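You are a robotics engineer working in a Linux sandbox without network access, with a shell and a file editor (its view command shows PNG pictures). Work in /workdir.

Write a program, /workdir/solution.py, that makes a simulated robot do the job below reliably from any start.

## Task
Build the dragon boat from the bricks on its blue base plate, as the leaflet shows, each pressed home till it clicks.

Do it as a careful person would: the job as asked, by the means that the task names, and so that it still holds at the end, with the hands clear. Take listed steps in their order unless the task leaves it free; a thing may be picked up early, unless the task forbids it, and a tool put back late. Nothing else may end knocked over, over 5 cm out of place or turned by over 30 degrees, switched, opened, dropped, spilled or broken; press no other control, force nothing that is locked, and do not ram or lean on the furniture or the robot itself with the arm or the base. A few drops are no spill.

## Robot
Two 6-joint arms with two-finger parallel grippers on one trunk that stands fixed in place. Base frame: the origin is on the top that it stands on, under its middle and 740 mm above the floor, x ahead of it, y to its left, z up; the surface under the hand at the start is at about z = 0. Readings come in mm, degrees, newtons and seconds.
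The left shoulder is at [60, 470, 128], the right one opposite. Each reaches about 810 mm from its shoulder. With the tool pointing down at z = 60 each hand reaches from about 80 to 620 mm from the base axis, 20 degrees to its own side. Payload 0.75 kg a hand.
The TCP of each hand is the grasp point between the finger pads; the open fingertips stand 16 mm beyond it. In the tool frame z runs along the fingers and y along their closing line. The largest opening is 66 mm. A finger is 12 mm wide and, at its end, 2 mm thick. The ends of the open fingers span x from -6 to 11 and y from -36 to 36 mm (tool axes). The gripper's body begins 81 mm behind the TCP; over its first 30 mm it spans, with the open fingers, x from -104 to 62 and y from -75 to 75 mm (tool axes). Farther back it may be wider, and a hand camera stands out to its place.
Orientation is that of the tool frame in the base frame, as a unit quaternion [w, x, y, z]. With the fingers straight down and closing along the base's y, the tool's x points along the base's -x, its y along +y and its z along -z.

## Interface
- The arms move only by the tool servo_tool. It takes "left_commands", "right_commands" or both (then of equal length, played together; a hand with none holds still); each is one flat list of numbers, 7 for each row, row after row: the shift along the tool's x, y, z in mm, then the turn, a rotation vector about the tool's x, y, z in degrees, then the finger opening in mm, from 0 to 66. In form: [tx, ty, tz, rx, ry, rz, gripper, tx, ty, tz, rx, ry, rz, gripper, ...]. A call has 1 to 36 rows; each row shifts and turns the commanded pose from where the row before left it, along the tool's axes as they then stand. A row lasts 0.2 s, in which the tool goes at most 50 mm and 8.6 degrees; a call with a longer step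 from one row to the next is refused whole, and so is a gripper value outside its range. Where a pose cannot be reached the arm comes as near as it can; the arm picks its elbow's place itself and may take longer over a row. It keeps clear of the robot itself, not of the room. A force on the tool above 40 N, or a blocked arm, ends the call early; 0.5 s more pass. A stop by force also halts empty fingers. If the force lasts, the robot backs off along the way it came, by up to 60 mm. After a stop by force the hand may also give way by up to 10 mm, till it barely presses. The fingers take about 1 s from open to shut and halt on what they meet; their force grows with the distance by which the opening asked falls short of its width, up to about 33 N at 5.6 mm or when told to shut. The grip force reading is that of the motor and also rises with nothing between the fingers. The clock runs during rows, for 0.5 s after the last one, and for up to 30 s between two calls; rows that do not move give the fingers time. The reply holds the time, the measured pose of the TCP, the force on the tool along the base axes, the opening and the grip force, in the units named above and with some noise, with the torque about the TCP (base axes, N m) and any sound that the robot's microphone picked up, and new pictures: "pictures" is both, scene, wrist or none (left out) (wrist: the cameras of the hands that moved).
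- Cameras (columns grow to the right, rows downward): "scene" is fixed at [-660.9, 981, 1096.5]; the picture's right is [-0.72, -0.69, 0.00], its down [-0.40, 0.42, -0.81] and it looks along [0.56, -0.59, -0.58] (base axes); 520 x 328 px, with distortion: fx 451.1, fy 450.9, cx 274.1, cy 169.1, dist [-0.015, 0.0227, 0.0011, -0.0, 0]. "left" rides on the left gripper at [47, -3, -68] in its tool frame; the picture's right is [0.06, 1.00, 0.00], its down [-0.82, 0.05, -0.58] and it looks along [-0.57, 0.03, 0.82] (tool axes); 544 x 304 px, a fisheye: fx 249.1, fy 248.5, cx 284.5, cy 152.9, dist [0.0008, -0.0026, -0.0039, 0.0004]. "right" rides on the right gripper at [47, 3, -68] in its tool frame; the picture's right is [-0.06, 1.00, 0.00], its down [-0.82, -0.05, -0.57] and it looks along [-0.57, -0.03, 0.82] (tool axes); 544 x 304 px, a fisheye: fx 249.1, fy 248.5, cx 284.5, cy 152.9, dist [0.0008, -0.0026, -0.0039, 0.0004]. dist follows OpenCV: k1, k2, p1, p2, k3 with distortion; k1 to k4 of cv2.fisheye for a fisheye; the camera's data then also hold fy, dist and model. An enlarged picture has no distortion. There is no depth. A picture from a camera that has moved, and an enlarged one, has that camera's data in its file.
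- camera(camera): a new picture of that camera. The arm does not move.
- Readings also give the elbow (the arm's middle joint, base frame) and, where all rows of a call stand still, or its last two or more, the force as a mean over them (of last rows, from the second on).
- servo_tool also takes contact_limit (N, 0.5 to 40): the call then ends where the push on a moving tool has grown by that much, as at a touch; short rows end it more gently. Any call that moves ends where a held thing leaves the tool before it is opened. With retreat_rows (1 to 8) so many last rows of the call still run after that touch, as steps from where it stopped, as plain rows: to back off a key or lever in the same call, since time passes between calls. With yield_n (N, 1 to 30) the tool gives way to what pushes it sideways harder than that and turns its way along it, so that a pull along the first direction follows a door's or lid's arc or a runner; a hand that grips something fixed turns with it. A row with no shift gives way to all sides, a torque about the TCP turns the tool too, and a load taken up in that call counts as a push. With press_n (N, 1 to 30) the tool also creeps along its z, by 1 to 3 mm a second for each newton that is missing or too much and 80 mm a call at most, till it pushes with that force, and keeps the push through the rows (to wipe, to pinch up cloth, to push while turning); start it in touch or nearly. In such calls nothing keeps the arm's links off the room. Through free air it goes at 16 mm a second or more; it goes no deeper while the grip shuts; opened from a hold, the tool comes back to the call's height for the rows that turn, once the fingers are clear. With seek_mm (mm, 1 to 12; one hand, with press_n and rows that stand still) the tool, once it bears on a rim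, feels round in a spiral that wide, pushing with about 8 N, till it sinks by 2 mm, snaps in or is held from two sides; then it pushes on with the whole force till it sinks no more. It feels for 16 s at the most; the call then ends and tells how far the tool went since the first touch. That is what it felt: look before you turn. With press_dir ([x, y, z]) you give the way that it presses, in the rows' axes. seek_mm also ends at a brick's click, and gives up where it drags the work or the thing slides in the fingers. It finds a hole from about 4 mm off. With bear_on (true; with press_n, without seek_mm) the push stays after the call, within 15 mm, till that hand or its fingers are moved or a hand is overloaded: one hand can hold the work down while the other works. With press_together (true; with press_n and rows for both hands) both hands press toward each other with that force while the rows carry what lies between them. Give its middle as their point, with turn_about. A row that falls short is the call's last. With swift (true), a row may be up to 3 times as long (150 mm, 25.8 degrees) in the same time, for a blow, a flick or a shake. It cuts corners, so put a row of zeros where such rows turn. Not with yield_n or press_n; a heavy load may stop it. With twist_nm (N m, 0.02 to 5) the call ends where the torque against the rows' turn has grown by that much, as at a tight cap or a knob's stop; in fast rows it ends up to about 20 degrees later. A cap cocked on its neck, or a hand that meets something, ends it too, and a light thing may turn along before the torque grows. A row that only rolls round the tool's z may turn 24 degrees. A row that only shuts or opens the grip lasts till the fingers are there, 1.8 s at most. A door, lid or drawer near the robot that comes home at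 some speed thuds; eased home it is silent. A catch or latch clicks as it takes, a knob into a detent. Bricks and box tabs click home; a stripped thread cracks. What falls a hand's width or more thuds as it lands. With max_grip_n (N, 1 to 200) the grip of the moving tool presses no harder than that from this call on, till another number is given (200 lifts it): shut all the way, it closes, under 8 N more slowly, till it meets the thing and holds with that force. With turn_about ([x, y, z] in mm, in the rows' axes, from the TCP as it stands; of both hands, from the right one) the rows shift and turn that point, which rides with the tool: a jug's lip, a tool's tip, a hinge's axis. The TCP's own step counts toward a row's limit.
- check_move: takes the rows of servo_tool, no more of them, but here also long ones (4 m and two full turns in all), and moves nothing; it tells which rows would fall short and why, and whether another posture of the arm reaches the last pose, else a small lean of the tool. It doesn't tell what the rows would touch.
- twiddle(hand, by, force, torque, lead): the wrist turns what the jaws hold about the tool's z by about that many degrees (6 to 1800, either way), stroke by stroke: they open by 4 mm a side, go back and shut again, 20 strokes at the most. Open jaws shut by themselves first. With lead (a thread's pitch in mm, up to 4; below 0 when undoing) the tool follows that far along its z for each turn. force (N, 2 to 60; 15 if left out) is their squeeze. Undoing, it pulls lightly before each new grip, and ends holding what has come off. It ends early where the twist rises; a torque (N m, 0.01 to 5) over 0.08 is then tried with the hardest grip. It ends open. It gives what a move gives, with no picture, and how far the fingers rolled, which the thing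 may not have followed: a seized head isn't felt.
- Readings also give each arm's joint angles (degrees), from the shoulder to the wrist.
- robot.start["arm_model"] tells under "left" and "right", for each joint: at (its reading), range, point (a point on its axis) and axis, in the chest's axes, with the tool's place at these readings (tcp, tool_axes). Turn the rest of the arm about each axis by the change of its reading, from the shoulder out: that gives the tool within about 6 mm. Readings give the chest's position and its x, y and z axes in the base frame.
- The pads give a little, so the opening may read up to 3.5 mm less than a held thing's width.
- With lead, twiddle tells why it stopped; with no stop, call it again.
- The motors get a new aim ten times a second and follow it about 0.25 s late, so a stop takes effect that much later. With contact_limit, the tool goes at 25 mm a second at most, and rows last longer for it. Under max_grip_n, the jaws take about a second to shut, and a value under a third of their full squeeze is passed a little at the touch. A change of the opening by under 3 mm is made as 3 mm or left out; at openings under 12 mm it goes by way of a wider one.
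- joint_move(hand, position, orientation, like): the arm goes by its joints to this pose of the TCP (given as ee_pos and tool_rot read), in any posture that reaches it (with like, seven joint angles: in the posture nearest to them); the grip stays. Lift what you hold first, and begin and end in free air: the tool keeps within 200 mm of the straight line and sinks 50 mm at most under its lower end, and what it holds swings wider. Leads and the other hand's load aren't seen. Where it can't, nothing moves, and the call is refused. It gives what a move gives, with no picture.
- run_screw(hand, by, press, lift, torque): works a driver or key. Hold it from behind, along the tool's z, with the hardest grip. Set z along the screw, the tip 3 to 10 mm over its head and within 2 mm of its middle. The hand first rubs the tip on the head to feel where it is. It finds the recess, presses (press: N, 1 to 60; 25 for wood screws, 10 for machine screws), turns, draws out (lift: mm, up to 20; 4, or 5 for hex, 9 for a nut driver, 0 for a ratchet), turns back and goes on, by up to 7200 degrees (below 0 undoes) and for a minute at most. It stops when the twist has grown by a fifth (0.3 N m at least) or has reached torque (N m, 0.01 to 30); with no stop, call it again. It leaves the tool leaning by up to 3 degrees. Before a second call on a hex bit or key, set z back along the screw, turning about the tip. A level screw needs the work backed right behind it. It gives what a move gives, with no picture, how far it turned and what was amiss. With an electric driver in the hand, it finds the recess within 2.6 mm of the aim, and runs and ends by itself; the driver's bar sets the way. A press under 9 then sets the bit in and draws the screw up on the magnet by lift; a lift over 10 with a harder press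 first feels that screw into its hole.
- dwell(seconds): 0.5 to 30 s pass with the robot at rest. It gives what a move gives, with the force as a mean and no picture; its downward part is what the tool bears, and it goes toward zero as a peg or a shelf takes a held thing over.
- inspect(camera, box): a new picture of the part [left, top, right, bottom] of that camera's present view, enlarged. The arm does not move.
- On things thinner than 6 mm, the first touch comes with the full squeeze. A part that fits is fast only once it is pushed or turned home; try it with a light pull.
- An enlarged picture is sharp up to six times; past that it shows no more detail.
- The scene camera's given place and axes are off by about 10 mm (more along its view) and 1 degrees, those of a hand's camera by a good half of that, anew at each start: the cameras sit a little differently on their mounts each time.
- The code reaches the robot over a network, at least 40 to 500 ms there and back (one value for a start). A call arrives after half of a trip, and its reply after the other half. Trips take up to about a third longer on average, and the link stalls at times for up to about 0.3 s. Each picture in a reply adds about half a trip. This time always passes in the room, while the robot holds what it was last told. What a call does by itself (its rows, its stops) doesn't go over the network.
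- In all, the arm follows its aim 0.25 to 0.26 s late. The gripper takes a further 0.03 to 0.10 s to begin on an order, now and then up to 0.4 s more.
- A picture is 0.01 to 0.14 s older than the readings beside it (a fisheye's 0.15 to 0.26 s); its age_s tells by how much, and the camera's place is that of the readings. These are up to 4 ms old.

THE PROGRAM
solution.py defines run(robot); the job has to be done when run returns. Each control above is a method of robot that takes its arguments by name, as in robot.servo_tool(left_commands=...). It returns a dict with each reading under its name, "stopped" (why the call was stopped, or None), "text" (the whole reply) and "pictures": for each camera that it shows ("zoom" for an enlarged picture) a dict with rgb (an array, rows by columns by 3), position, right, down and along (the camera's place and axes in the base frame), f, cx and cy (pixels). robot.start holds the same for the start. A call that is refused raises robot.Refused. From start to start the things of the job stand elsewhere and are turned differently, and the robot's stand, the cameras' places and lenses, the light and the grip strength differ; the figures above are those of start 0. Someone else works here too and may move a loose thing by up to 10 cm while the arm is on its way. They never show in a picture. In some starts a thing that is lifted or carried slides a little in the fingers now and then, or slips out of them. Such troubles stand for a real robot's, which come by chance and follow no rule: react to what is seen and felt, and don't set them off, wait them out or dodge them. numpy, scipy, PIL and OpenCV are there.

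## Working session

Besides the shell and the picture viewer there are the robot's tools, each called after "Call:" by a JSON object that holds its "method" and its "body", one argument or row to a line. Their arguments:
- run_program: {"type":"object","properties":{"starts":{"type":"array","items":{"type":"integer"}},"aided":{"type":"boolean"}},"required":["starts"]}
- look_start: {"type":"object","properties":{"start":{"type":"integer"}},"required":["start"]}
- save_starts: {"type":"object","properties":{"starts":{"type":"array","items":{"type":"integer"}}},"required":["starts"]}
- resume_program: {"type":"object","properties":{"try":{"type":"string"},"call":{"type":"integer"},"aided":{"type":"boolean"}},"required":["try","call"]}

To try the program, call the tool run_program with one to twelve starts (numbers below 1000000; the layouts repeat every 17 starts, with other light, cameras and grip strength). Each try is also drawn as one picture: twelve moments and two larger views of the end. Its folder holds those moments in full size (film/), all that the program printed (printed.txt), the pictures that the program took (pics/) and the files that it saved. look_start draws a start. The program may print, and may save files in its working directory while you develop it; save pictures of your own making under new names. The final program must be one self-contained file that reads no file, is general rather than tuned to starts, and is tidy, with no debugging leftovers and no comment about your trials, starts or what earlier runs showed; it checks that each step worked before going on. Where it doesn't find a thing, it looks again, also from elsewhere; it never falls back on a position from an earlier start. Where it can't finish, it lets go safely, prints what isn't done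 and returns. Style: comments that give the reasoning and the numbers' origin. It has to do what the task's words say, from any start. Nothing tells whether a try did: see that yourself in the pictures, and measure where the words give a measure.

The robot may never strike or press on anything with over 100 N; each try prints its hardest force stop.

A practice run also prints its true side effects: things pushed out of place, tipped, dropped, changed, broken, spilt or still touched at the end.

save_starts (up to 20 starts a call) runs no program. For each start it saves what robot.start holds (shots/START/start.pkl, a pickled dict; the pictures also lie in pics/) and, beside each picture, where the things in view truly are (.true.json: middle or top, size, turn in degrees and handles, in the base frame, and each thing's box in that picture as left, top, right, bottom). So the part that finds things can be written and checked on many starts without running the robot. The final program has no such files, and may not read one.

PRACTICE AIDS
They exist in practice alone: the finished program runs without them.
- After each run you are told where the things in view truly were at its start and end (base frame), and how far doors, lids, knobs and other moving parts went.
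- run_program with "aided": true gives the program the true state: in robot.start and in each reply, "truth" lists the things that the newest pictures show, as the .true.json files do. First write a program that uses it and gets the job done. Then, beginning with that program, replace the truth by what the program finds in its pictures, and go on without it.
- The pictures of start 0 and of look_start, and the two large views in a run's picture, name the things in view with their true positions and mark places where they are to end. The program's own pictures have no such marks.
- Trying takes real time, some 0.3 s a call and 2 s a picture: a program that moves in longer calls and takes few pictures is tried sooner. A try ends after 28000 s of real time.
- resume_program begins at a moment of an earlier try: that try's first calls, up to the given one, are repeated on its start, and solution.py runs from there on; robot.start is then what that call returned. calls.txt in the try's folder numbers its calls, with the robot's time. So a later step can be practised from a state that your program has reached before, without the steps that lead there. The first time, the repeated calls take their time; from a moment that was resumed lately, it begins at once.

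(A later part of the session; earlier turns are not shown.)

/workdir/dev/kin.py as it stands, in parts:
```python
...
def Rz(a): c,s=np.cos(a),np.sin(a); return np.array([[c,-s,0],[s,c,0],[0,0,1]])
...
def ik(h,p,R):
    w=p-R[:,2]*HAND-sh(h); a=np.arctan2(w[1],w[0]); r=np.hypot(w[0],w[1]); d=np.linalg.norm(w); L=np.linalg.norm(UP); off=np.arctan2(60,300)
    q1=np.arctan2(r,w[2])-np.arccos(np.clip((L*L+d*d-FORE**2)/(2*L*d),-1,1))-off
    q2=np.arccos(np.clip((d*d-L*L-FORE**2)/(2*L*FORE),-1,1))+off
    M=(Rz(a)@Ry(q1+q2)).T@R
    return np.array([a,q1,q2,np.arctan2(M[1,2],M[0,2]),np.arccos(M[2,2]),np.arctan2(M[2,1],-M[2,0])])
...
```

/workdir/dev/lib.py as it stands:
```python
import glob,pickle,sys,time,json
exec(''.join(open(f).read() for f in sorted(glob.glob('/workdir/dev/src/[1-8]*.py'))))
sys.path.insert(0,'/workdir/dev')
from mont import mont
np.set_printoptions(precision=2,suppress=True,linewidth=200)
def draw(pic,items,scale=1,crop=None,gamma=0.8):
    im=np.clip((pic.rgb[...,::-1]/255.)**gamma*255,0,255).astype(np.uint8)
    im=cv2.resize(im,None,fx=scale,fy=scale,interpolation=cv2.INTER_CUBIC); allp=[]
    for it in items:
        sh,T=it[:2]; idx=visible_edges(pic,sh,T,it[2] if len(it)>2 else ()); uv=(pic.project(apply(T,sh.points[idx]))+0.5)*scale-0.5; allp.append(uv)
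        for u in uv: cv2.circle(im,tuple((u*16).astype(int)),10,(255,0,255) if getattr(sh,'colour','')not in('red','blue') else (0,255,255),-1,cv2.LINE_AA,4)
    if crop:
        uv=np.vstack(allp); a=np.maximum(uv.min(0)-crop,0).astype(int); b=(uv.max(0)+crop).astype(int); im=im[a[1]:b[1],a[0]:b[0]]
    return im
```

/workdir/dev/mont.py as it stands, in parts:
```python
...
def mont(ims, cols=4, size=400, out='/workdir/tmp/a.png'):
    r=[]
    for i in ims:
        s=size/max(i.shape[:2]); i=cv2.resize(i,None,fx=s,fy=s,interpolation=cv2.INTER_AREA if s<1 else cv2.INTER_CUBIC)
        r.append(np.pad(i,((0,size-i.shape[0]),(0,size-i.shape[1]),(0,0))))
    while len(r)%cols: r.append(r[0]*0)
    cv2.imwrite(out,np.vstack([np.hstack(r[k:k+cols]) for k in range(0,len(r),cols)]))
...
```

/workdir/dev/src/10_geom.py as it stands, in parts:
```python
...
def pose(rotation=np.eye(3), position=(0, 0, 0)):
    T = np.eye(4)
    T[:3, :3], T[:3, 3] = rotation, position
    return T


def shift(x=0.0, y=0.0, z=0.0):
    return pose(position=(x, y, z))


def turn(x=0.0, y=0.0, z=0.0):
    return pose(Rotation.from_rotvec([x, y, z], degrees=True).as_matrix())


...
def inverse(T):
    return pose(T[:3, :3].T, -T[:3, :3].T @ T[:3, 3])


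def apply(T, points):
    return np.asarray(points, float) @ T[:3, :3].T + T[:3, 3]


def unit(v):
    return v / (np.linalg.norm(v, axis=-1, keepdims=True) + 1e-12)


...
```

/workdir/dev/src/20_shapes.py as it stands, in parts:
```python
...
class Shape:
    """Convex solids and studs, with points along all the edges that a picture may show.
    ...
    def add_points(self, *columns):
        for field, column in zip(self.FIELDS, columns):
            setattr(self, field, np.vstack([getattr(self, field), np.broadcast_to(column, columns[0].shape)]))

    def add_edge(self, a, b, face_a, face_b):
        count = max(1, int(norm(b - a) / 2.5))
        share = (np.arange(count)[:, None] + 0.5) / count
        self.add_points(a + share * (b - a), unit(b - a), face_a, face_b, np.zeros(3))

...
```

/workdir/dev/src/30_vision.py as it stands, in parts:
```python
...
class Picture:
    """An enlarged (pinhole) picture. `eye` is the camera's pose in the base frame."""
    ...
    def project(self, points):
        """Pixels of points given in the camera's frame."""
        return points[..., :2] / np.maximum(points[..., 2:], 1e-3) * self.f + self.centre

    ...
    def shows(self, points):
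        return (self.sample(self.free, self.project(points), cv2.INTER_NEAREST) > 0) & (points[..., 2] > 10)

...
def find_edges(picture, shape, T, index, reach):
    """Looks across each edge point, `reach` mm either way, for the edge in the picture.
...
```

View /workdir/tmp/a.png

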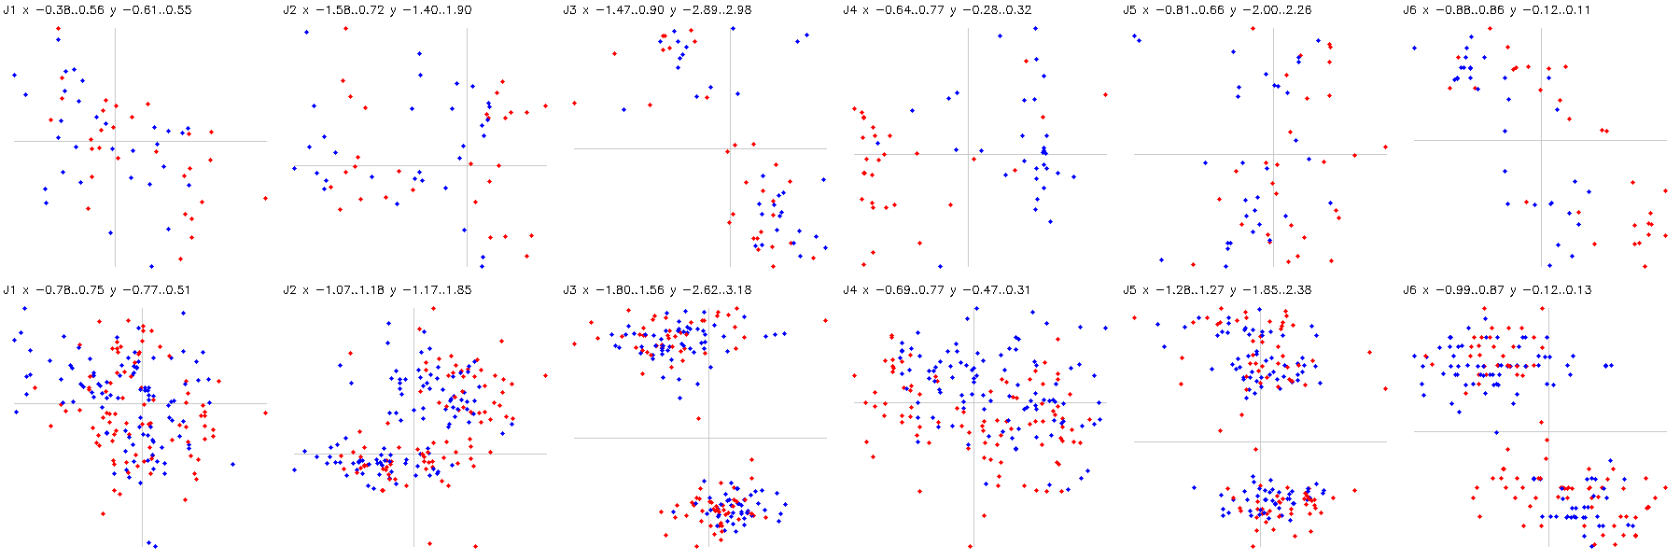

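```bash
cd /workdir; for r in 002_start2 003_start2 004_start7; do echo == $r; wc -l runs/$r/printed.txt; done; head -50 runs/003_start2/printed.txt | cut -c1-220; echo; head -70 runs/004_start7/printed.txt | cut -c1-220
```

```text
== 002_start2
64 runs/002_start2/printed.txt
== 003_start2
12 runs/003_start2/printed.txt
== 004_start7
73 runs/004_start7/printed.txt
4.90 times; it has an f, cx and cy of its own
4.89 times; it has an f, cx and cy of its own
5.69 times; it has an f, cx and cy of its own
5.68 times; it has an f, cx and cy of its own
5.44 times; it has an f, cx and cy of its own
5.43 times; it has an f, cx and cy of its own
4.90 times; it has an f, cx and cy of its own
4.89 times; it has an f, cx and cy of its own
5.69 times; it has an f, cx and cy of its own
5.68 times; it has an f, cx and cy of its own
5.44 times; it has an f, cx and cy of its own
5.43 times; it has an f, cx and cy of its own

go t 4.8 [222.7  18.9 125.5] [-0.65 -0.49  0.65] F [-0.7, 0.8, 1.1] [70.3, 25.1, 0.0, 74.4, -0.3, 79.8, -19.1] None
go t 5.8 [221.8  20.2  71.8] [ 0.   -0.32 -0.  ] F [0.2, -1.3, 2.0] [70.3, 27.9, 0.0, 80.3, -0.3, 71.7, -19.6] None
[0, 0, 544, 304] 0.51 times; it has an f, cx and cy of its own {'position': array([218.4,  67.4, 139.7]), 'right': array([1.  , 0.06, 0.  ]), 'down': array([ 0.05, -0.82,  0.58]), 'along': array([ 0.04, -0.57, -0.82]), '
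[135, 0, 435, 300] 1.34 times; it has an f, cx and cy of its own {'position': array([218.4,  67.4, 139.5]), 'right': array([1.  , 0.06, 0.  ]), 'down': array([ 0.05, -0.82,  0.58]), 'along': array([ 0.04, -0.57, -0.82]),
[185, 0, 385, 200] 2.21 times; it has an f, cx and cy of its own {'position': array([218.4,  67.4, 139.4]), 'right': array([1.  , 0.06, 0.  ]), 'down': array([ 0.05, -0.82,  0.58]), 'along': array([ 0.04, -0.57, -0.82]),
[185, 0, 385, 60] 2.21 times; it has an f, cx and cy of its own {'position': array([218.4,  67.4, 139.4]), 'right': array([1.  , 0.06, 0.  ]), 'down': array([ 0.05, -0.82,  0.58]), 'along': array([ 0.04, -0.57, -0.82]), 
[185, -100, 385, 100] refused -100 is not a number from 0 to 304
[240, 0, 330, 200] 2.40 times; it has an f, cx and cy of its own {'position': array([218.4,  67.5, 139.3]), 'right': array([1.  , 0.06, 0.  ]), 'down': array([ 0.05, -0.82,  0.58]), 'along': array([ 0.04, -0.57, -0.82]),
zero t 7.5 [221.2  20.1  70.5] [ 0.   -0.32 -0.  ] F [-0.7, -1.0, 2.6] [70.4, 27.9, 0.0, 80.5, -0.3, 71.6, -19.6] None
zero t 8.3 [221.1  20.2  70.4] [ 0.08 -0.24 -0.  ] F [0.2, -0.9, 2.1] [70.4, 27.9, 0.0, 80.5, -0.3, 71.6, -19.6] None
zero t 9.1 [220.9  20.7  69.8] [ 0.16 -0.16 -0.16] F [1.2, -2.0, 1.5] [70.4, 27.9, 0.0, 80.6, -0.3, 71.5, -19.7] None
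dwell t 12.7 [220.6  21.1  69.2] [ 0.24 -0.08 -0.16] F [1.1, -1.7, 1.6] [70.4, 28.0, 0.0, 80.7, -0.3, 71.5, -19.7] None
ax0 1 t 13.5 [220.5  21.2  69. ] [ 0.24 -0.08 -0.16] F [0.4, -1.8, 0.9] [70.4, 28.0, 0.0, 80.8, -0.2, 71.5, -19.7] None
ax0 1 t 14.3 [220.3  21.9  68.1] [ 0.32 -0.16 -0.16] F [1.7, -3.6, 2.2] [70.4, 28.0, 0.0, 80.9, -0.2, 71.4, -19.8] None
ax0 1 t 15.1 [219.7  23.4  65.9] [ 0.65  0.   -0.16] F [1.4, -4.2, 1.1] [70.4, 28.0, 0.0, 81.4, -0.2, 71.2, -19.8] None
ax0 1 t 15.9 [219.7  23.6  65.7] [ 0.65  0.   -0.32] F [0.9, -4.2, 1.2] [70.4, 28.0, 0.0, 81.4, -0.2, 71.2, -19.8] None
ax0 1 t 16.7 [219.5  24.7  63.8] [ 0.89  0.08 -0.32] F [1.7, -5.2, 0.8] [70.4, 28.0, 0.0, 81.8, -0.2, 71.0, -19.9] None
ax0 -1 t 17.5 [219.5  24.8  63.8] [ 0.89  0.08 -0.32] F [0.4, -2.9, -1.3] [70.4, 28.0, 0.0, 81.8, -0.2, 71.0, -19.9] None
ax0 -1 t 18.3 [219.4  25.   63.8] [ 0.81  0.16 -0.4 ] F [-0.4, 2.1, -0.1] [70.4, 28.0, 0.0, 81.8, -0.2, 71.1, -19.9] None
ax0 -1 t 19.1 [219.   25.4  63.7] [ 1.05  0.08 -0.4 ] F [-1.5, 6.5, -1.0] [70.4, 28.0, 0.0, 81.8, -0.2, 71.2, -19.9] None
ax0 -1 t 19.9 [219.3  24.3  65.4] [ 0.73  0.08 -0.4 ] F [-2.8, 6.4, -0.3] [70.4, 28.0, 0.0, 81.5, -0.2, 71.4, -19.9] None
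ax0 -1 t 20.7 [219.4  23.9  65.7] [ 0.73  0.08 -0.4 ] F [-2.9, 7.9, -0.7] [70.4, 28.0, 0.0, 81.4, -0.2, 71.4, -19.9] None
ax0 3 t 21.5 [219.8  23.8  65.9] [ 0.65  0.   -0.4 ] F [0.4, -1.3, 0.7] [70.4, 28.0, 0.0, 81.4, -0.2, 71.3, -19.9] None
ax0 3 t 22.3 [218.6  26.4  61.6] [ 0.97  0.16 -0.32] F [2.4, -7.5, -0.1] [70.4, 28.0, 0.0, 82.2, -0.2, 70.9, -20.0] None
ax0 -3 t 23.1 [218.5  26.9  61.7] [ 1.21  0.24 -0.4 ] F [-0.8, 3.9, -0.5] [70.4, 28.0, 0.0, 82.2, -0.2, 71.0, -20.0] None
ax0 -3 t 23.9 [219.4  24.3  64.8] [ 0.73  0.08 -0.4 ] F [-2.3, 7.0, -1.3] [70.4, 28.0, 0.0, 81.5, -0.2, 71.3, -20.0] None
ax1 1 t 24.7 [219.7  23.5  66.1] [ 0.73  0.08 -0.4 ] F [-1.4, 7.6, -0.4] [70.4, 28.0, 0.0, 81.3, -0.2, 71.5, -20.0] None
ax1 1 t 25.5 [219.9  23.7  65.4] [ 0.73  0.08 -0.4 ] F [-3.4, 7.0, 0.2] [70.4, 28.1, 0.0, 81.3, -0.2, 71.5, -20.0] None
ax1 1 t 26.3 [220.   23.4  65.7] [ 0.73  0.08 -0.49] F [-3.8, 6.7, -0.8] [70.4, 28.1, 0.0, 81.2, -0.2, 71.5, -20.1] None
ax1 1 t 27.1 [220.5  22.5  65.6] [ 0.73  0.08 -0.49] F [-4.1, 7.2, -1.2] [70.4, 28.2, 0.0, 80.9, -0.2, 71.6, -20.1] None
ax1 1 t 27.9 [221.8  22.7  66.1] [ 0.73  0.08 -0.49] F [-2.8, 7.2, -0.6] [70.2, 28.3, 0.0, 80.8, -0.2, 71.7, -20.3] None
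ax1 -1 t 28.7 [221.9  22.5  66.2] [ 0.73  0.08 -0.49] F [-1.2, 2.4, 1.2] [70.2, 28.3, 0.0, 80.8, -0.2, 71.6, -20.3] None
ax1 -1 t 29.7 [222.   22.4  66.1] [ 0.65  0.   -0.49] F [-0.5, 1.7, 0.5] [70.2, 28.3, 0.0, 80.7, -0.2, 71.6, -20.3] None
ax1 -1 t 30.5 [222.   22.4  66.1] [ 0.65  0.   -0.49] F [-1.1, 1.8, 0.5] [70.2, 28.3, 0.0, 80.7, -0.2, 71.6, -20.3] None
ax1 -1 t 31.3 [222.   22.2  66. ] [ 0.65  0.   -0.49] F [0.4, 1.4, -0.4] [70.2, 28.3, 0.0, 80.7, -0.2, 71.5, -20.3] None
ax1 -1 t 32.1 [222.  22.  66.] [ 0.65  0.   -0.49] F [-0.6, 0.6, 1.1] [70.2, 28.4, 0.0, 80.7, -0.2, 71.5, -20.3] None
ax1 3 t 32.9 [221.9  22.3  66. ] [ 0.57  0.08 -0.49] F [-1.8, 5.0, -0.4] [70.2, 28.3, 0.0, 80.7, -0.2, 71.6, -20.3] None
ax1 3 t 33.7 [222.6  22.3  66.2] [ 0.73  0.08 -0.65] F [-3.5, 7.8, 0.0] [70.1, 28.4, 0.0, 80.6, -0.2, 71.7, -20.4] None
ax1 -3 t 34.5 [223.   22.1  66.3] [ 0.73  0.08 -0.49] F [-0.9, 4.0, 0.2] [70.1, 28.5, 0.0, 80.5, -0.2, 71.8, -20.4] None
ax1 -3 t 35.3 [221.8  21.4  66.1] [ 0.65  0.   -0.65] F [1.5, -2.3, 1.5] [70.2, 28.5, 0.0, 80.5, -0.2, 71.7, -20.4] None
ax2 1 t 36.1 [221.7  21.   66.1] [ 0.49  0.   -0.65] F [2.1, -2.3, 1.4] [70.3, 28.5, 0.0, 80.5, -0.2, 71.5, -20.4] None
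ax2 1 t 36.9 [221.7  20.9  65.3] [ 0.41  0.08 -0.65] F [1.3, -3.4, 0.8] [70.3, 28.5, 0.0, 80.6, -0.2, 71.3, -20.4] None
ax2 1 t 37.7 [221.7  20.8  65.2] [ 0.41  0.08 -0.65] F [2.4, -2.9, 1.3] [70.3, 28.5, 0.0, 80.7, -0.2, 71.2, -20.4] None
ax2 1 t 38.5 [221.9  20.1  64.6] [ 0.24 -0.08 -0.65] F [0.9, -2.1, 0.5] [70.3, 28.5, 0.0, 80.8, -0.2, 70.9, -20.4] None
ax2 1 t 39.3 [221.9  20.   64.4] [ 0.24 -0.08 -0.65] F [0.3, -0.3, 1.7] [70.3, 28.5, 0.0, 80.8, -0.2, 70.9, -20.4] None
ax2 -1 t 40.1 [221.8  20.1  64.3] [ 0.24 -0.08 -0.65] F [-1.2, -0.8, 1.6] [70.3, 28.5, 0.0, 80.8, -0.2, 70.9, -20.4] None
ax2 -1 t 41.0 [221.6  20.3  64.2] [ 0.32 -0.16 -0.65] F [0.6, 1.2, 0.0] [70.3, 28.5, 0.0, 80.8, -0.2, 70.9, -20.4] None
ax2 -1 t 41.8 [221.4  20.9  64.1] [ 0.32  0.   -0.65] F [0.8, 0.0, 0.5] [70.3, 28.5, 0.0, 80.8, -0.2, 71.1, -20.3] None
ax2 -1 t 42.6 [221.2  21.2  64. ] [ 0.49  0.   -0.65] F [1.0, -1.0, 0.6] [70.3, 28.5, 0.0, 80.8, -0.2, 71.2, -20.3] None
ax2 -1 t 43.4 [221.   21.6  64. ] [ 0.65  0.   -0.65] F [1.0, -1.4, -0.8] [70.3, 28.5, 0.0, 80.8, -0.2, 71.2, -20.3] None
ax2 3 t 44.2 [221.1  21.4  63.9] [ 0.49  0.   -0.65] F [1.5, -1.4, 1.7] [70.3, 28.5, 0.0, 80.9, -0.2, 71.2, -20.3] None
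ax2 3 t 45.0 [221.5  20.   63.3] [ 0.16 -0.16 -0.65] F [0.3, -2.3, 1.9] [70.3, 28.5, 0.0, 81.0, -0.2, 70.7, -20.3] None
ax2 -3 t 45.9 [221.   20.8  62.9] [ 0.32  0.   -0.65] F [0.1, -0.4, 1.2] [70.3, 28.5, 0.0, 81.1, -0.2, 70.8, -20.3] None
ax2 -3 t 46.6 [220.6  22.2  62.9] [ 0.73  0.08 -0.65] F [-0.2, 0.7, -0.6] [70.3, 28.5, 0.0, 81.1, -0.2, 71.2, -20.3] None
ax3 1 t 47.5 [216.8  23.1  63.6] [ 1.05  1.22 -0.65] F [-1.7, 4.2, 0.0] [70.3, 28.5, 0.0, 81.0, 0.8, 71.9, -20.7] None
ax3 1 t 48.3 [217.3  23.1  66.1] [ 0.89  2.19 -0.65] F [-4.1, 8.9, 0.0] [69.9, 28.5, 0.0, 80.5, 1.8, 72.6, -21.3] None
ax3 1 t 49.1 [216.9  22.6  66.1] [ 0.81  3.24 -0.57] F [-3.3, 7.8, -0.5] [69.5, 28.8, 0.0, 79.9, 2.8, 73.2, -22.0] None
ax3 -1 t 49.9 [220.1  21.6  65.9] [ 0.65  2.27 -0.81] F [-0.6, 0.2, 1.2] [69.5, 28.8, 0.0, 79.9, 2.0, 72.6, -21.9] None
ax3 -1 t 50.9 [221.   21.5  65.8] [ 0.97  1.3  -0.81] F [1.2, -0.7, 1.0] [69.9, 28.9, 0.0, 79.9, 1.0, 72.6, -21.2] None
ax3 -1 t 51.7 [221.4  20.7  64.7] [ 0.81  0.65 -0.81] F [1.8, -4.9, 0.7] [70.1, 28.9, 0.0, 80.1, 0.3, 72.0, -20.8] None
ax4 1 t 52.5 [221.5  22.2  64.5] [ 1.46  0.   -0.97] F [0.5, -0.1, -0.3] [70.4, 28.9, 0.0, 80.1, -0.5, 72.3, -20.4] None
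ax4 1 t 53.3 [220.1  24.2  65.6] [ 2.67  0.41 -0.65] F [-2.9, 7.6, -0.7] [70.5, 29.3, 0.0, 79.3, -0.6, 74.2, -20.0] None
ax4 1 t 54.2 [220.2  24.3  66.1] [ 3.49  0.24 -0.57] F [-2.8, 7.9, -0.9] [70.6, 29.7, 0.0, 78.4, -1.0, 75.3, -19.7] None
ax4 -1 t 55.0 [220.9  21.4  66.3] [ 2.84  0.08 -0.65] F [1.5, -1.7, 0.9] [70.6, 29.8, 0.0, 78.3, -1.0, 74.7, -19.7] None
ax4 -1 t 55.8 [220.   20.2  63. ] [ 2.19  0.24 -0.49] F [1.4, -6.3, -0.3] [70.6, 29.8, 0.0, 78.9, -0.5, 73.5, -19.7] None
ax4 -1 t 56.6 [218.3  20.8  58.8] [ 1.7   0.41 -0.32] F [2.6, -8.5, -1.3] [70.6, 29.6, 0.0, 80.1, -0.2, 72.1, -19.7] None
ax5 1 t 57.4 [218.9  20.3  58.8] [ 1.54  0.41 -1.13] F [2.5, -8.8, -0.9] [70.6, 29.6, 0.0, 80.1, -0.2, 71.8, -20.5] None
ax5 1 t 58.2 [218.3  21.9  58.6] [ 1.7   0.41 -2.59] F [0.4, -1.0, -1.2] [70.6, 29.4, 0.0, 80.5, -0.2, 71.9, -21.9] None
ax5 1 t 59.0 [218.3  21.7  58.8] [ 1.62  0.49 -3.4 ] F [0.9, -4.5, -0.8] [70.6, 29.4, 0.0, 80.5, -0.2, 71.9, -22.8] None
ax5 -1 t 59.8 [218.5  21.4  58.8] [ 1.46  0.32 -3.24] F [2.8, -7.2, -1.6] [70.6, 29.4, 0.0, 80.5, -0.2, 71.7, -22.6] None
```

```bash
cd /workdir; python - <<'E'
exec(open('dev/lib.py').read())
log=pickle.load(open('runs/006_start7/log.pkl','rb'))
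ims=[]
for e in log:
    if 'pic' in e:
        print(e['tag'],e['h'],e['cmd'][0],e['r'][e['h']+'_gripper_width'],e['pic']['f'],e['pic']['cx'],e['pic']['cy'])
        ims.append(np.clip((e['pic']['rgb'][...,::-1]/255.)**0.55*255,0,255).astype(np.uint8))
mont(ims[:12],4,400)
E
```

```text
fing left [221.  20. 150.] 66.0 422.1 270.5 394.4
fing left [221.  20. 150.] 66.0 242.7 270.6 273.8
fing left [221.  20. 150.] 45.0 422.1 270.5 394.4
fing left [221.  20. 150.] 45.0 242.7 270.6 273.8
fing left [221.  20. 150.] 31.9 422.1 270.5 394.4
fing left [221.  20. 150.] 31.9 242.7 270.6 273.8
fing left [221.  20. 150.] 16.1 422.1 270.5 394.4
fing left [221.  20. 150.] 16.1 242.7 270.6 273.8
fing left [221.  20. 150.] 0.0 422.1 270.5 394.4
fing left [221.  20. 150.] 0.0 242.7 270.6 273.8
side left [221. 100. 150.] 31.9 857.4 263.9 221.7
side left [221. 100. 150.] 31.9 857.4 263.9 221.7
side left [221. 100. 150.] 31.9 857.4 263.9 221.7
side left [221. 100. 150.] 31.9 857.4 263.9 221.7
side left [221. 100. 150.] 31.9 857.4 263.9 221.7
```

View /workdir/tmp/a.png

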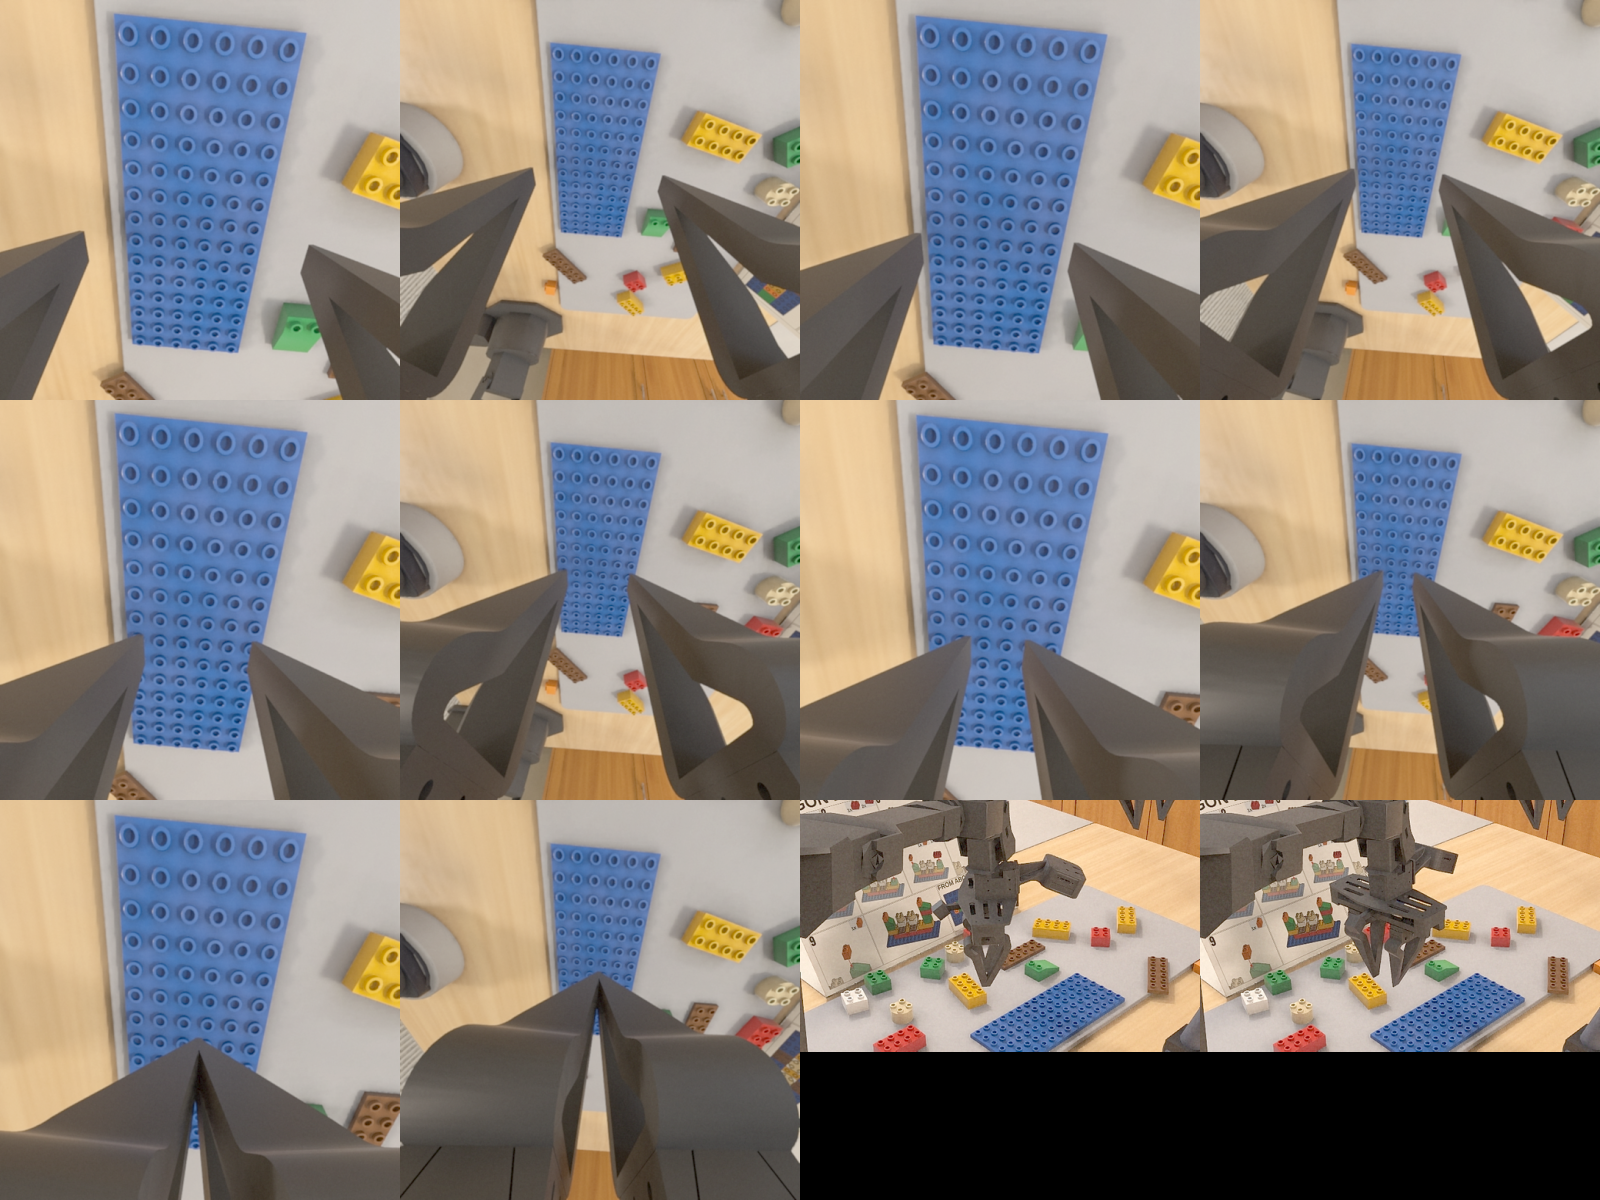

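```bash
cd /workdir; cat > tmp/fing.py <<'E'
exec(open('dev/lib.py').read())
log=[e for e in pickle.load(open('runs/006_start7/log.pkl','rb')) if e['tag']=='fing' and e['r']['left_gripper_width']>25]
r=log[0]['r']; q=r['left_tool_rot']; tool=pose(Rotation.from_quat([*q[1:],q[0]]).as_matrix(),r['left_ee_pos'])
M0=inverse(tool)@Picture(log[0]['pic']).eye; print(M0)
def model(v,g):
    S=Shape()
    for s in (1,-1):
        P=lambda x,y,z:np.array([x,s*(g/2+y),z],float)
        e=np.array([0,0,-1.])
        a=P(v[0],v[1],16); S.add_edge(a+[0,0,0],P(v[0]+v[2]*36,v[1]+v[3]*36,-20),e,e)
        S.add_edge(P(3.5,0,16),P(-4.5,0,16),e,e)
        S.add_edge(P(v[4],0,16),P(v[4]-v[5]*50,v[6]*50,-34),e,e)
    return S
def fixed(v,g):
    pts=[];al=[]
    for s in (1,-1):
        P=lambda x,y,z:np.array([x,s*(g/2+y),z],float)
        for a,b,n in ((P(v[0],v[1],16),P(v[0]+v[2]*36,v[1]+v[3]*36,-20),20),(P(4.5,0,16),P(-4.5,0,16),8),(P(v[4],0,16),P(v[4]-v[5]*50,v[6]*50,-34),20)):
            t=(np.arange(n)[:,None]+.5)/n; pts.append(a+t*(b-a)); al.append(np.tile(unit(b-a),(n,1)))
    S=Shape(); P=np.vstack(pts); S.add_points(P,np.vstack(al),np.zeros(3),np.zeros(3),np.zeros(3)); return S
v=np.array([6,1.5,0.2,0.3,-6,0.2,0.02, 1.5,0.2,3.3,-.35,-.28,0])
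def mount(v): return shift(*v[7:10])@M0@turn(*(M0[:3,:3].T@v[10:13]))
pics=[(Picture(e['pic']),e['r']['left_gripper_width']) for e in log]
for reach in (5,4,3,2,1,.6,.4,.3):
    obs=[]
    for p,g in pics:
        S=fixed(v,g); T=inverse(mount(v)); idx=np.flatnonzero(p.shows(apply(T,S.points)))
        pts,ac,off,st=find_edges(p,S,T,idx,reach); obs.append((idx,p.project(pts)+ac*off[:,None],ac,st))
    def res(w):
        out=[]
        for (p,g),(idx,uv,ac,st) in zip(pics,obs):
            out.append(((p.project(apply(inverse(mount(w)),fixed(w,g).points[idx]))-uv)*ac).sum(1)*st)
        return np.r_[np.concatenate(out),(w[7:9]-[1.5,.2])/0.3*.1,(w[10:]-[-.35,-.28,0])/[.1,.1,.5]*.1,(w[0]+w[4])*1]
    R=least_squares(res,v,loss='cauchy',f_scale=reach); v=R.x; print(reach,v,np.median(abs(R.fun)))
ims=[]
for p,g in pics:
    im=np.clip((p.rgb[...,::-1]/255.)**0.55*255,0,255).astype(np.uint8).copy()
    for u in p.project(apply(inverse(mount(v)),fixed(v,g).points)): cv2.circle(im,tuple((u*16).astype(int)),16,(0,255,255),-1,cv2.LINE_AA,4)
    ims.append(im)
mont(ims[:3]+ims[4:5],2,544)
E
python tmp/fing.py
```

```text
[[  0.06  -0.82  -0.57  47.31]
 [  1.     0.05   0.04  -2.77]
 [ -0.    -0.57   0.82 -68.51]
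 [  0.     0.     0.     1.  ]]
5 [  4.26   8.94  -0.16  -0.37  -3.69   0.93   0.07 -42.33  -0.66  -9.62  -0.72  26.65  -0.38] 1.2250872548836143
4 [ 4.38  9.19  0.32 -0.38 -4.06  0.42  0.12 -3.24 -1.21 -0.03 -0.82  0.95 -0.73] 0.6141532726164309
3 [ 4.27  8.44  0.37 -0.36 -4.2   0.36  0.1  -0.93 -0.6   1.61 -0.54 -0.64 -0.48] 0.3009592215925034
2 [ 4.23  8.28  0.36 -0.36 -4.12  0.36  0.1  -0.82 -0.42  1.64 -0.48 -0.67 -0.38] 0.2499273664886568
1 [ 4.1   8.26  0.36 -0.35 -4.02  0.36  0.1  -0.85 -0.23  1.57 -0.42 -0.57 -0.27] 0.17757456023527723
0.6 [ 4.03  8.28  0.36 -0.35 -3.98  0.36  0.1  -1.06 -0.24  1.45 -0.43 -0.4  -0.27] 0.13798877076789115
0.4 [ 3.97  8.35  0.37 -0.36 -3.94  0.36  0.1  -1.12 -0.21  1.39 -0.42 -0.33 -0.26] 0.129166435523976
0.3 [ 3.96  8.39  0.37 -0.36 -3.95  0.37  0.1  -1.18 -0.22  1.37 -0.42 -0.3  -0.26] 0.11466904534200516
```

View /workdir/tmp/a.png

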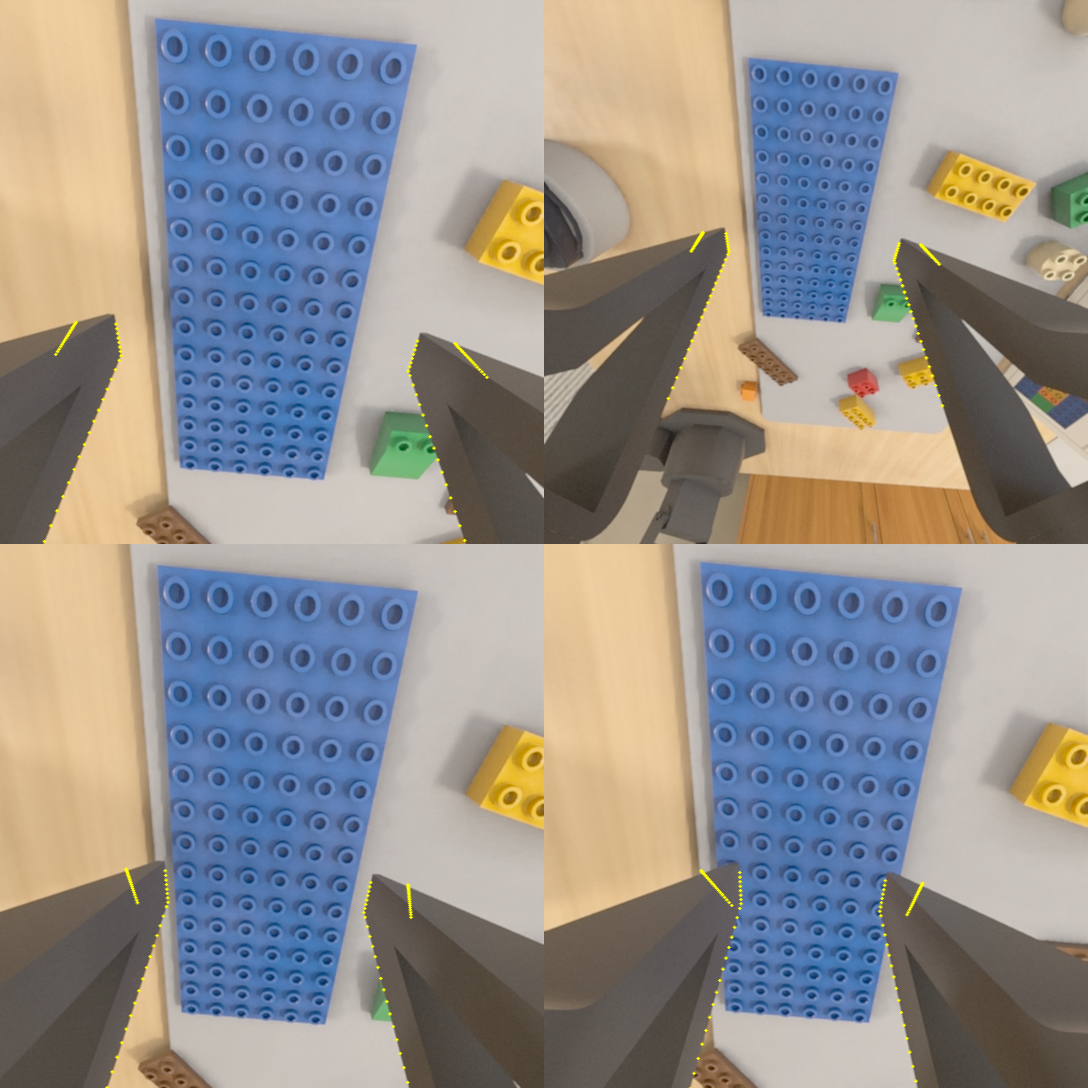

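```bash
cd /workdir; sed -i 's/^v=np.array.*/v=np.array([5,1.5,0.36,0.5,-5,0.36,0.1, 1.5,0.2,3.3,-.35,-.28,0])/; s/for reach in (5,4,3,2,1,.6,.4,.3)/for reach in (2,2,1.5,1,.6,.4,.3)/; s/(w\[7:9\]-\[1.5,.2\])\/0.3\*.1/(w[7:9]-[1.5,.2])\/0.3*.3/; s/\[.1,.1,.5\]\*.1,(w\[0\]+w\[4\])\*1/[.1,.1,.5]*.1,(w[0]+w[4])*0.01/' tmp/fing.py; python tmp/fing.py
```

```text
[[  0.06  -0.82  -0.57  47.31]
 [  1.     0.05   0.04  -2.77]
 [ -0.    -0.57   0.82 -68.51]
 [  0.     0.     0.     1.  ]]
2 [21.84  5.03  0.18 -0.06 17.44  0.59  0.1   0.85 -0.35 -9.94 -0.43 11.78 -0.34] 0.9116474708369888
2 [ 7.43 -1.18  0.25  0.15 -1.16  0.36  0.1   1.41 -0.46  0.35 -0.37 -0.34 -0.52] 0.34109996456792013
1.5 [10.98 -0.94  0.15  0.16  0.44  0.38  0.1   1.45 -0.39  0.46 -0.4   0.91 -0.47] 0.2531990707351835
1 [ 9.44 -0.01  0.18  0.11 -0.69  0.36  0.1   1.48 -0.05  1.11 -0.27  0.12 -0.31] 0.25362240882776477
0.6 [ 9.04  0.09  0.18  0.11 -0.93  0.36  0.1   1.5  -0.02  1.17 -0.26 -0.07 -0.29] 0.2092386452061295
0.4 [ 8.75  0.15  0.19  0.1  -1.16  0.35  0.09  1.5   0.04  1.27 -0.22 -0.23 -0.3 ] 0.18445635367943605
0.3 [ 8.74  0.13  0.19  0.1  -1.18  0.34  0.09  1.5   0.08  1.28 -0.19 -0.25 -0.3 ] 0.15789176509518346
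```

View /workdir/tmp/a.png

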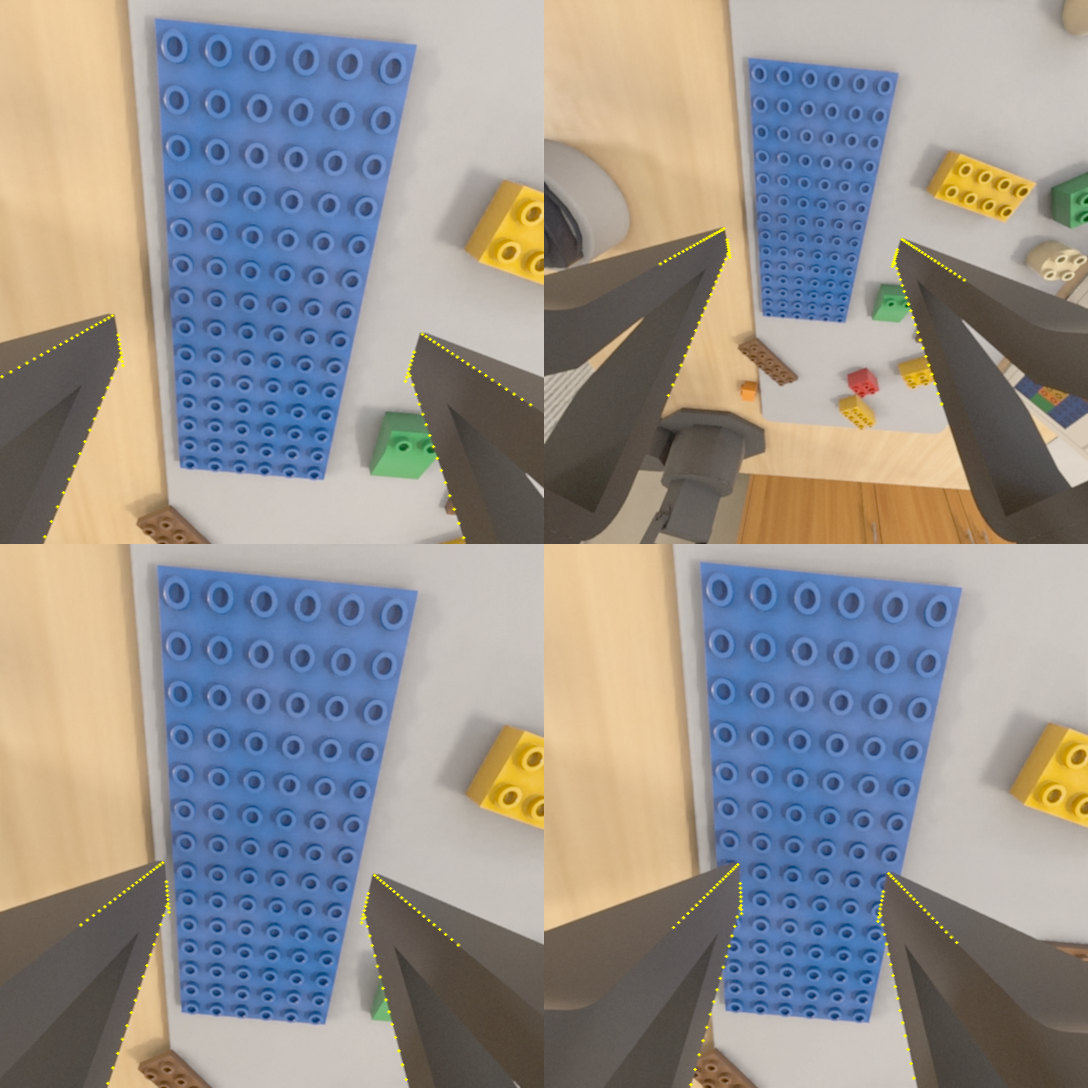

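```bash
cd /workdir; cat >> tmp/fing.py <<'E'
# outer silhouette
log=[e for e in pickle.load(open('runs/006_start7/log.pkl','rb')) if e['tag']=='fing' and e['pic']['f']>400]
T=inverse(mount(v)); obs=[]
for e in log:
    p=Picture(e['pic']); g=e['r']['left_gripper_width']; L=p.rgb.astype(float); dark=(L.max(2)<75)
    for s in (1,-1):
        tip=p.project(apply(T,[8.7,s*(g/2),16]))
        for du in range(12,100,6):
            u=int(tip[0]+s*du)
            if not 0<=u<544: continue
            col=dark[int(tip[1])-5:,u]; k=np.argmax(np.convolve(col,np.ones(10),'valid')==10); obs.append((p,g,s,np.array([u,int(tip[1])-5+k-.5])))
def res(w):
    out=[]
    for p,g,s,uv in obs:
        a,b=p.project(apply(T,[[w[0],s*(g/2+w[1]),16],[w[0]+w[2]*30,s*(g/2+w[1]+w[3]*30),-14]])); d=unit(b-a); out.append(d[0]*(uv-a)[1]-d[1]*(uv-a)[0])
    return np.array(out)
R=least_squares(res,[8.7,1,.2,.4],loss='cauchy',f_scale=.5); print(R.x,np.median(abs(R.fun)),np.percentile(abs(R.fun),80))
E
python tmp/fing.py | tail -1
```

```text
[8.1  2.96 0.25 0.32] 0.4171153206954239 1.028397950530622
```

```bash
cd /workdir
python - <<'E'
import sys; sys.path.insert(0,'/workdir/dev')
from kin import *
DOWN=np.diag([-1.,1,-1])
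for h,p in (('left',[343.4,79.5,215]),('right',[351,-225.7,217])):
    for yaw in (0,-90,90): print(h,yaw,np.degrees(ik(h,np.array(p),Rz(np.radians(yaw))@DOWN)).round(1))
E
cat runs/008_start0/calls.txt | head -12 | cut -c1-250
```

```text
left 0 [-54.   26.1  55.6   0.   98.3 -54. ]
left -90 [-54.   26.1  55.6   0.   98.3  36. ]
left 90 [ -54.    26.1   55.6    0.    98.3 -144. ]
right 0 [40.   3.9 87.4  0.  88.7 40. ]
right -90 [ 40.    3.9  87.4   0.   88.7 130. ]
right 90 [ 40.    3.9  87.4   0.   88.7 -50. ]
1 1.5 s servo_tool
2 5.4 s servo_tool
3 5.8 s inspect
4 9.8 s servo_tool
5 10.1 s inspect
6 12.4 s servo_tool
7 12.7 s inspect
8 15.0 s servo_tool
9 15.3 s inspect
10 17.6 s servo_tool
11 17.9 s inspect
12 20.2 s servo_tool
```

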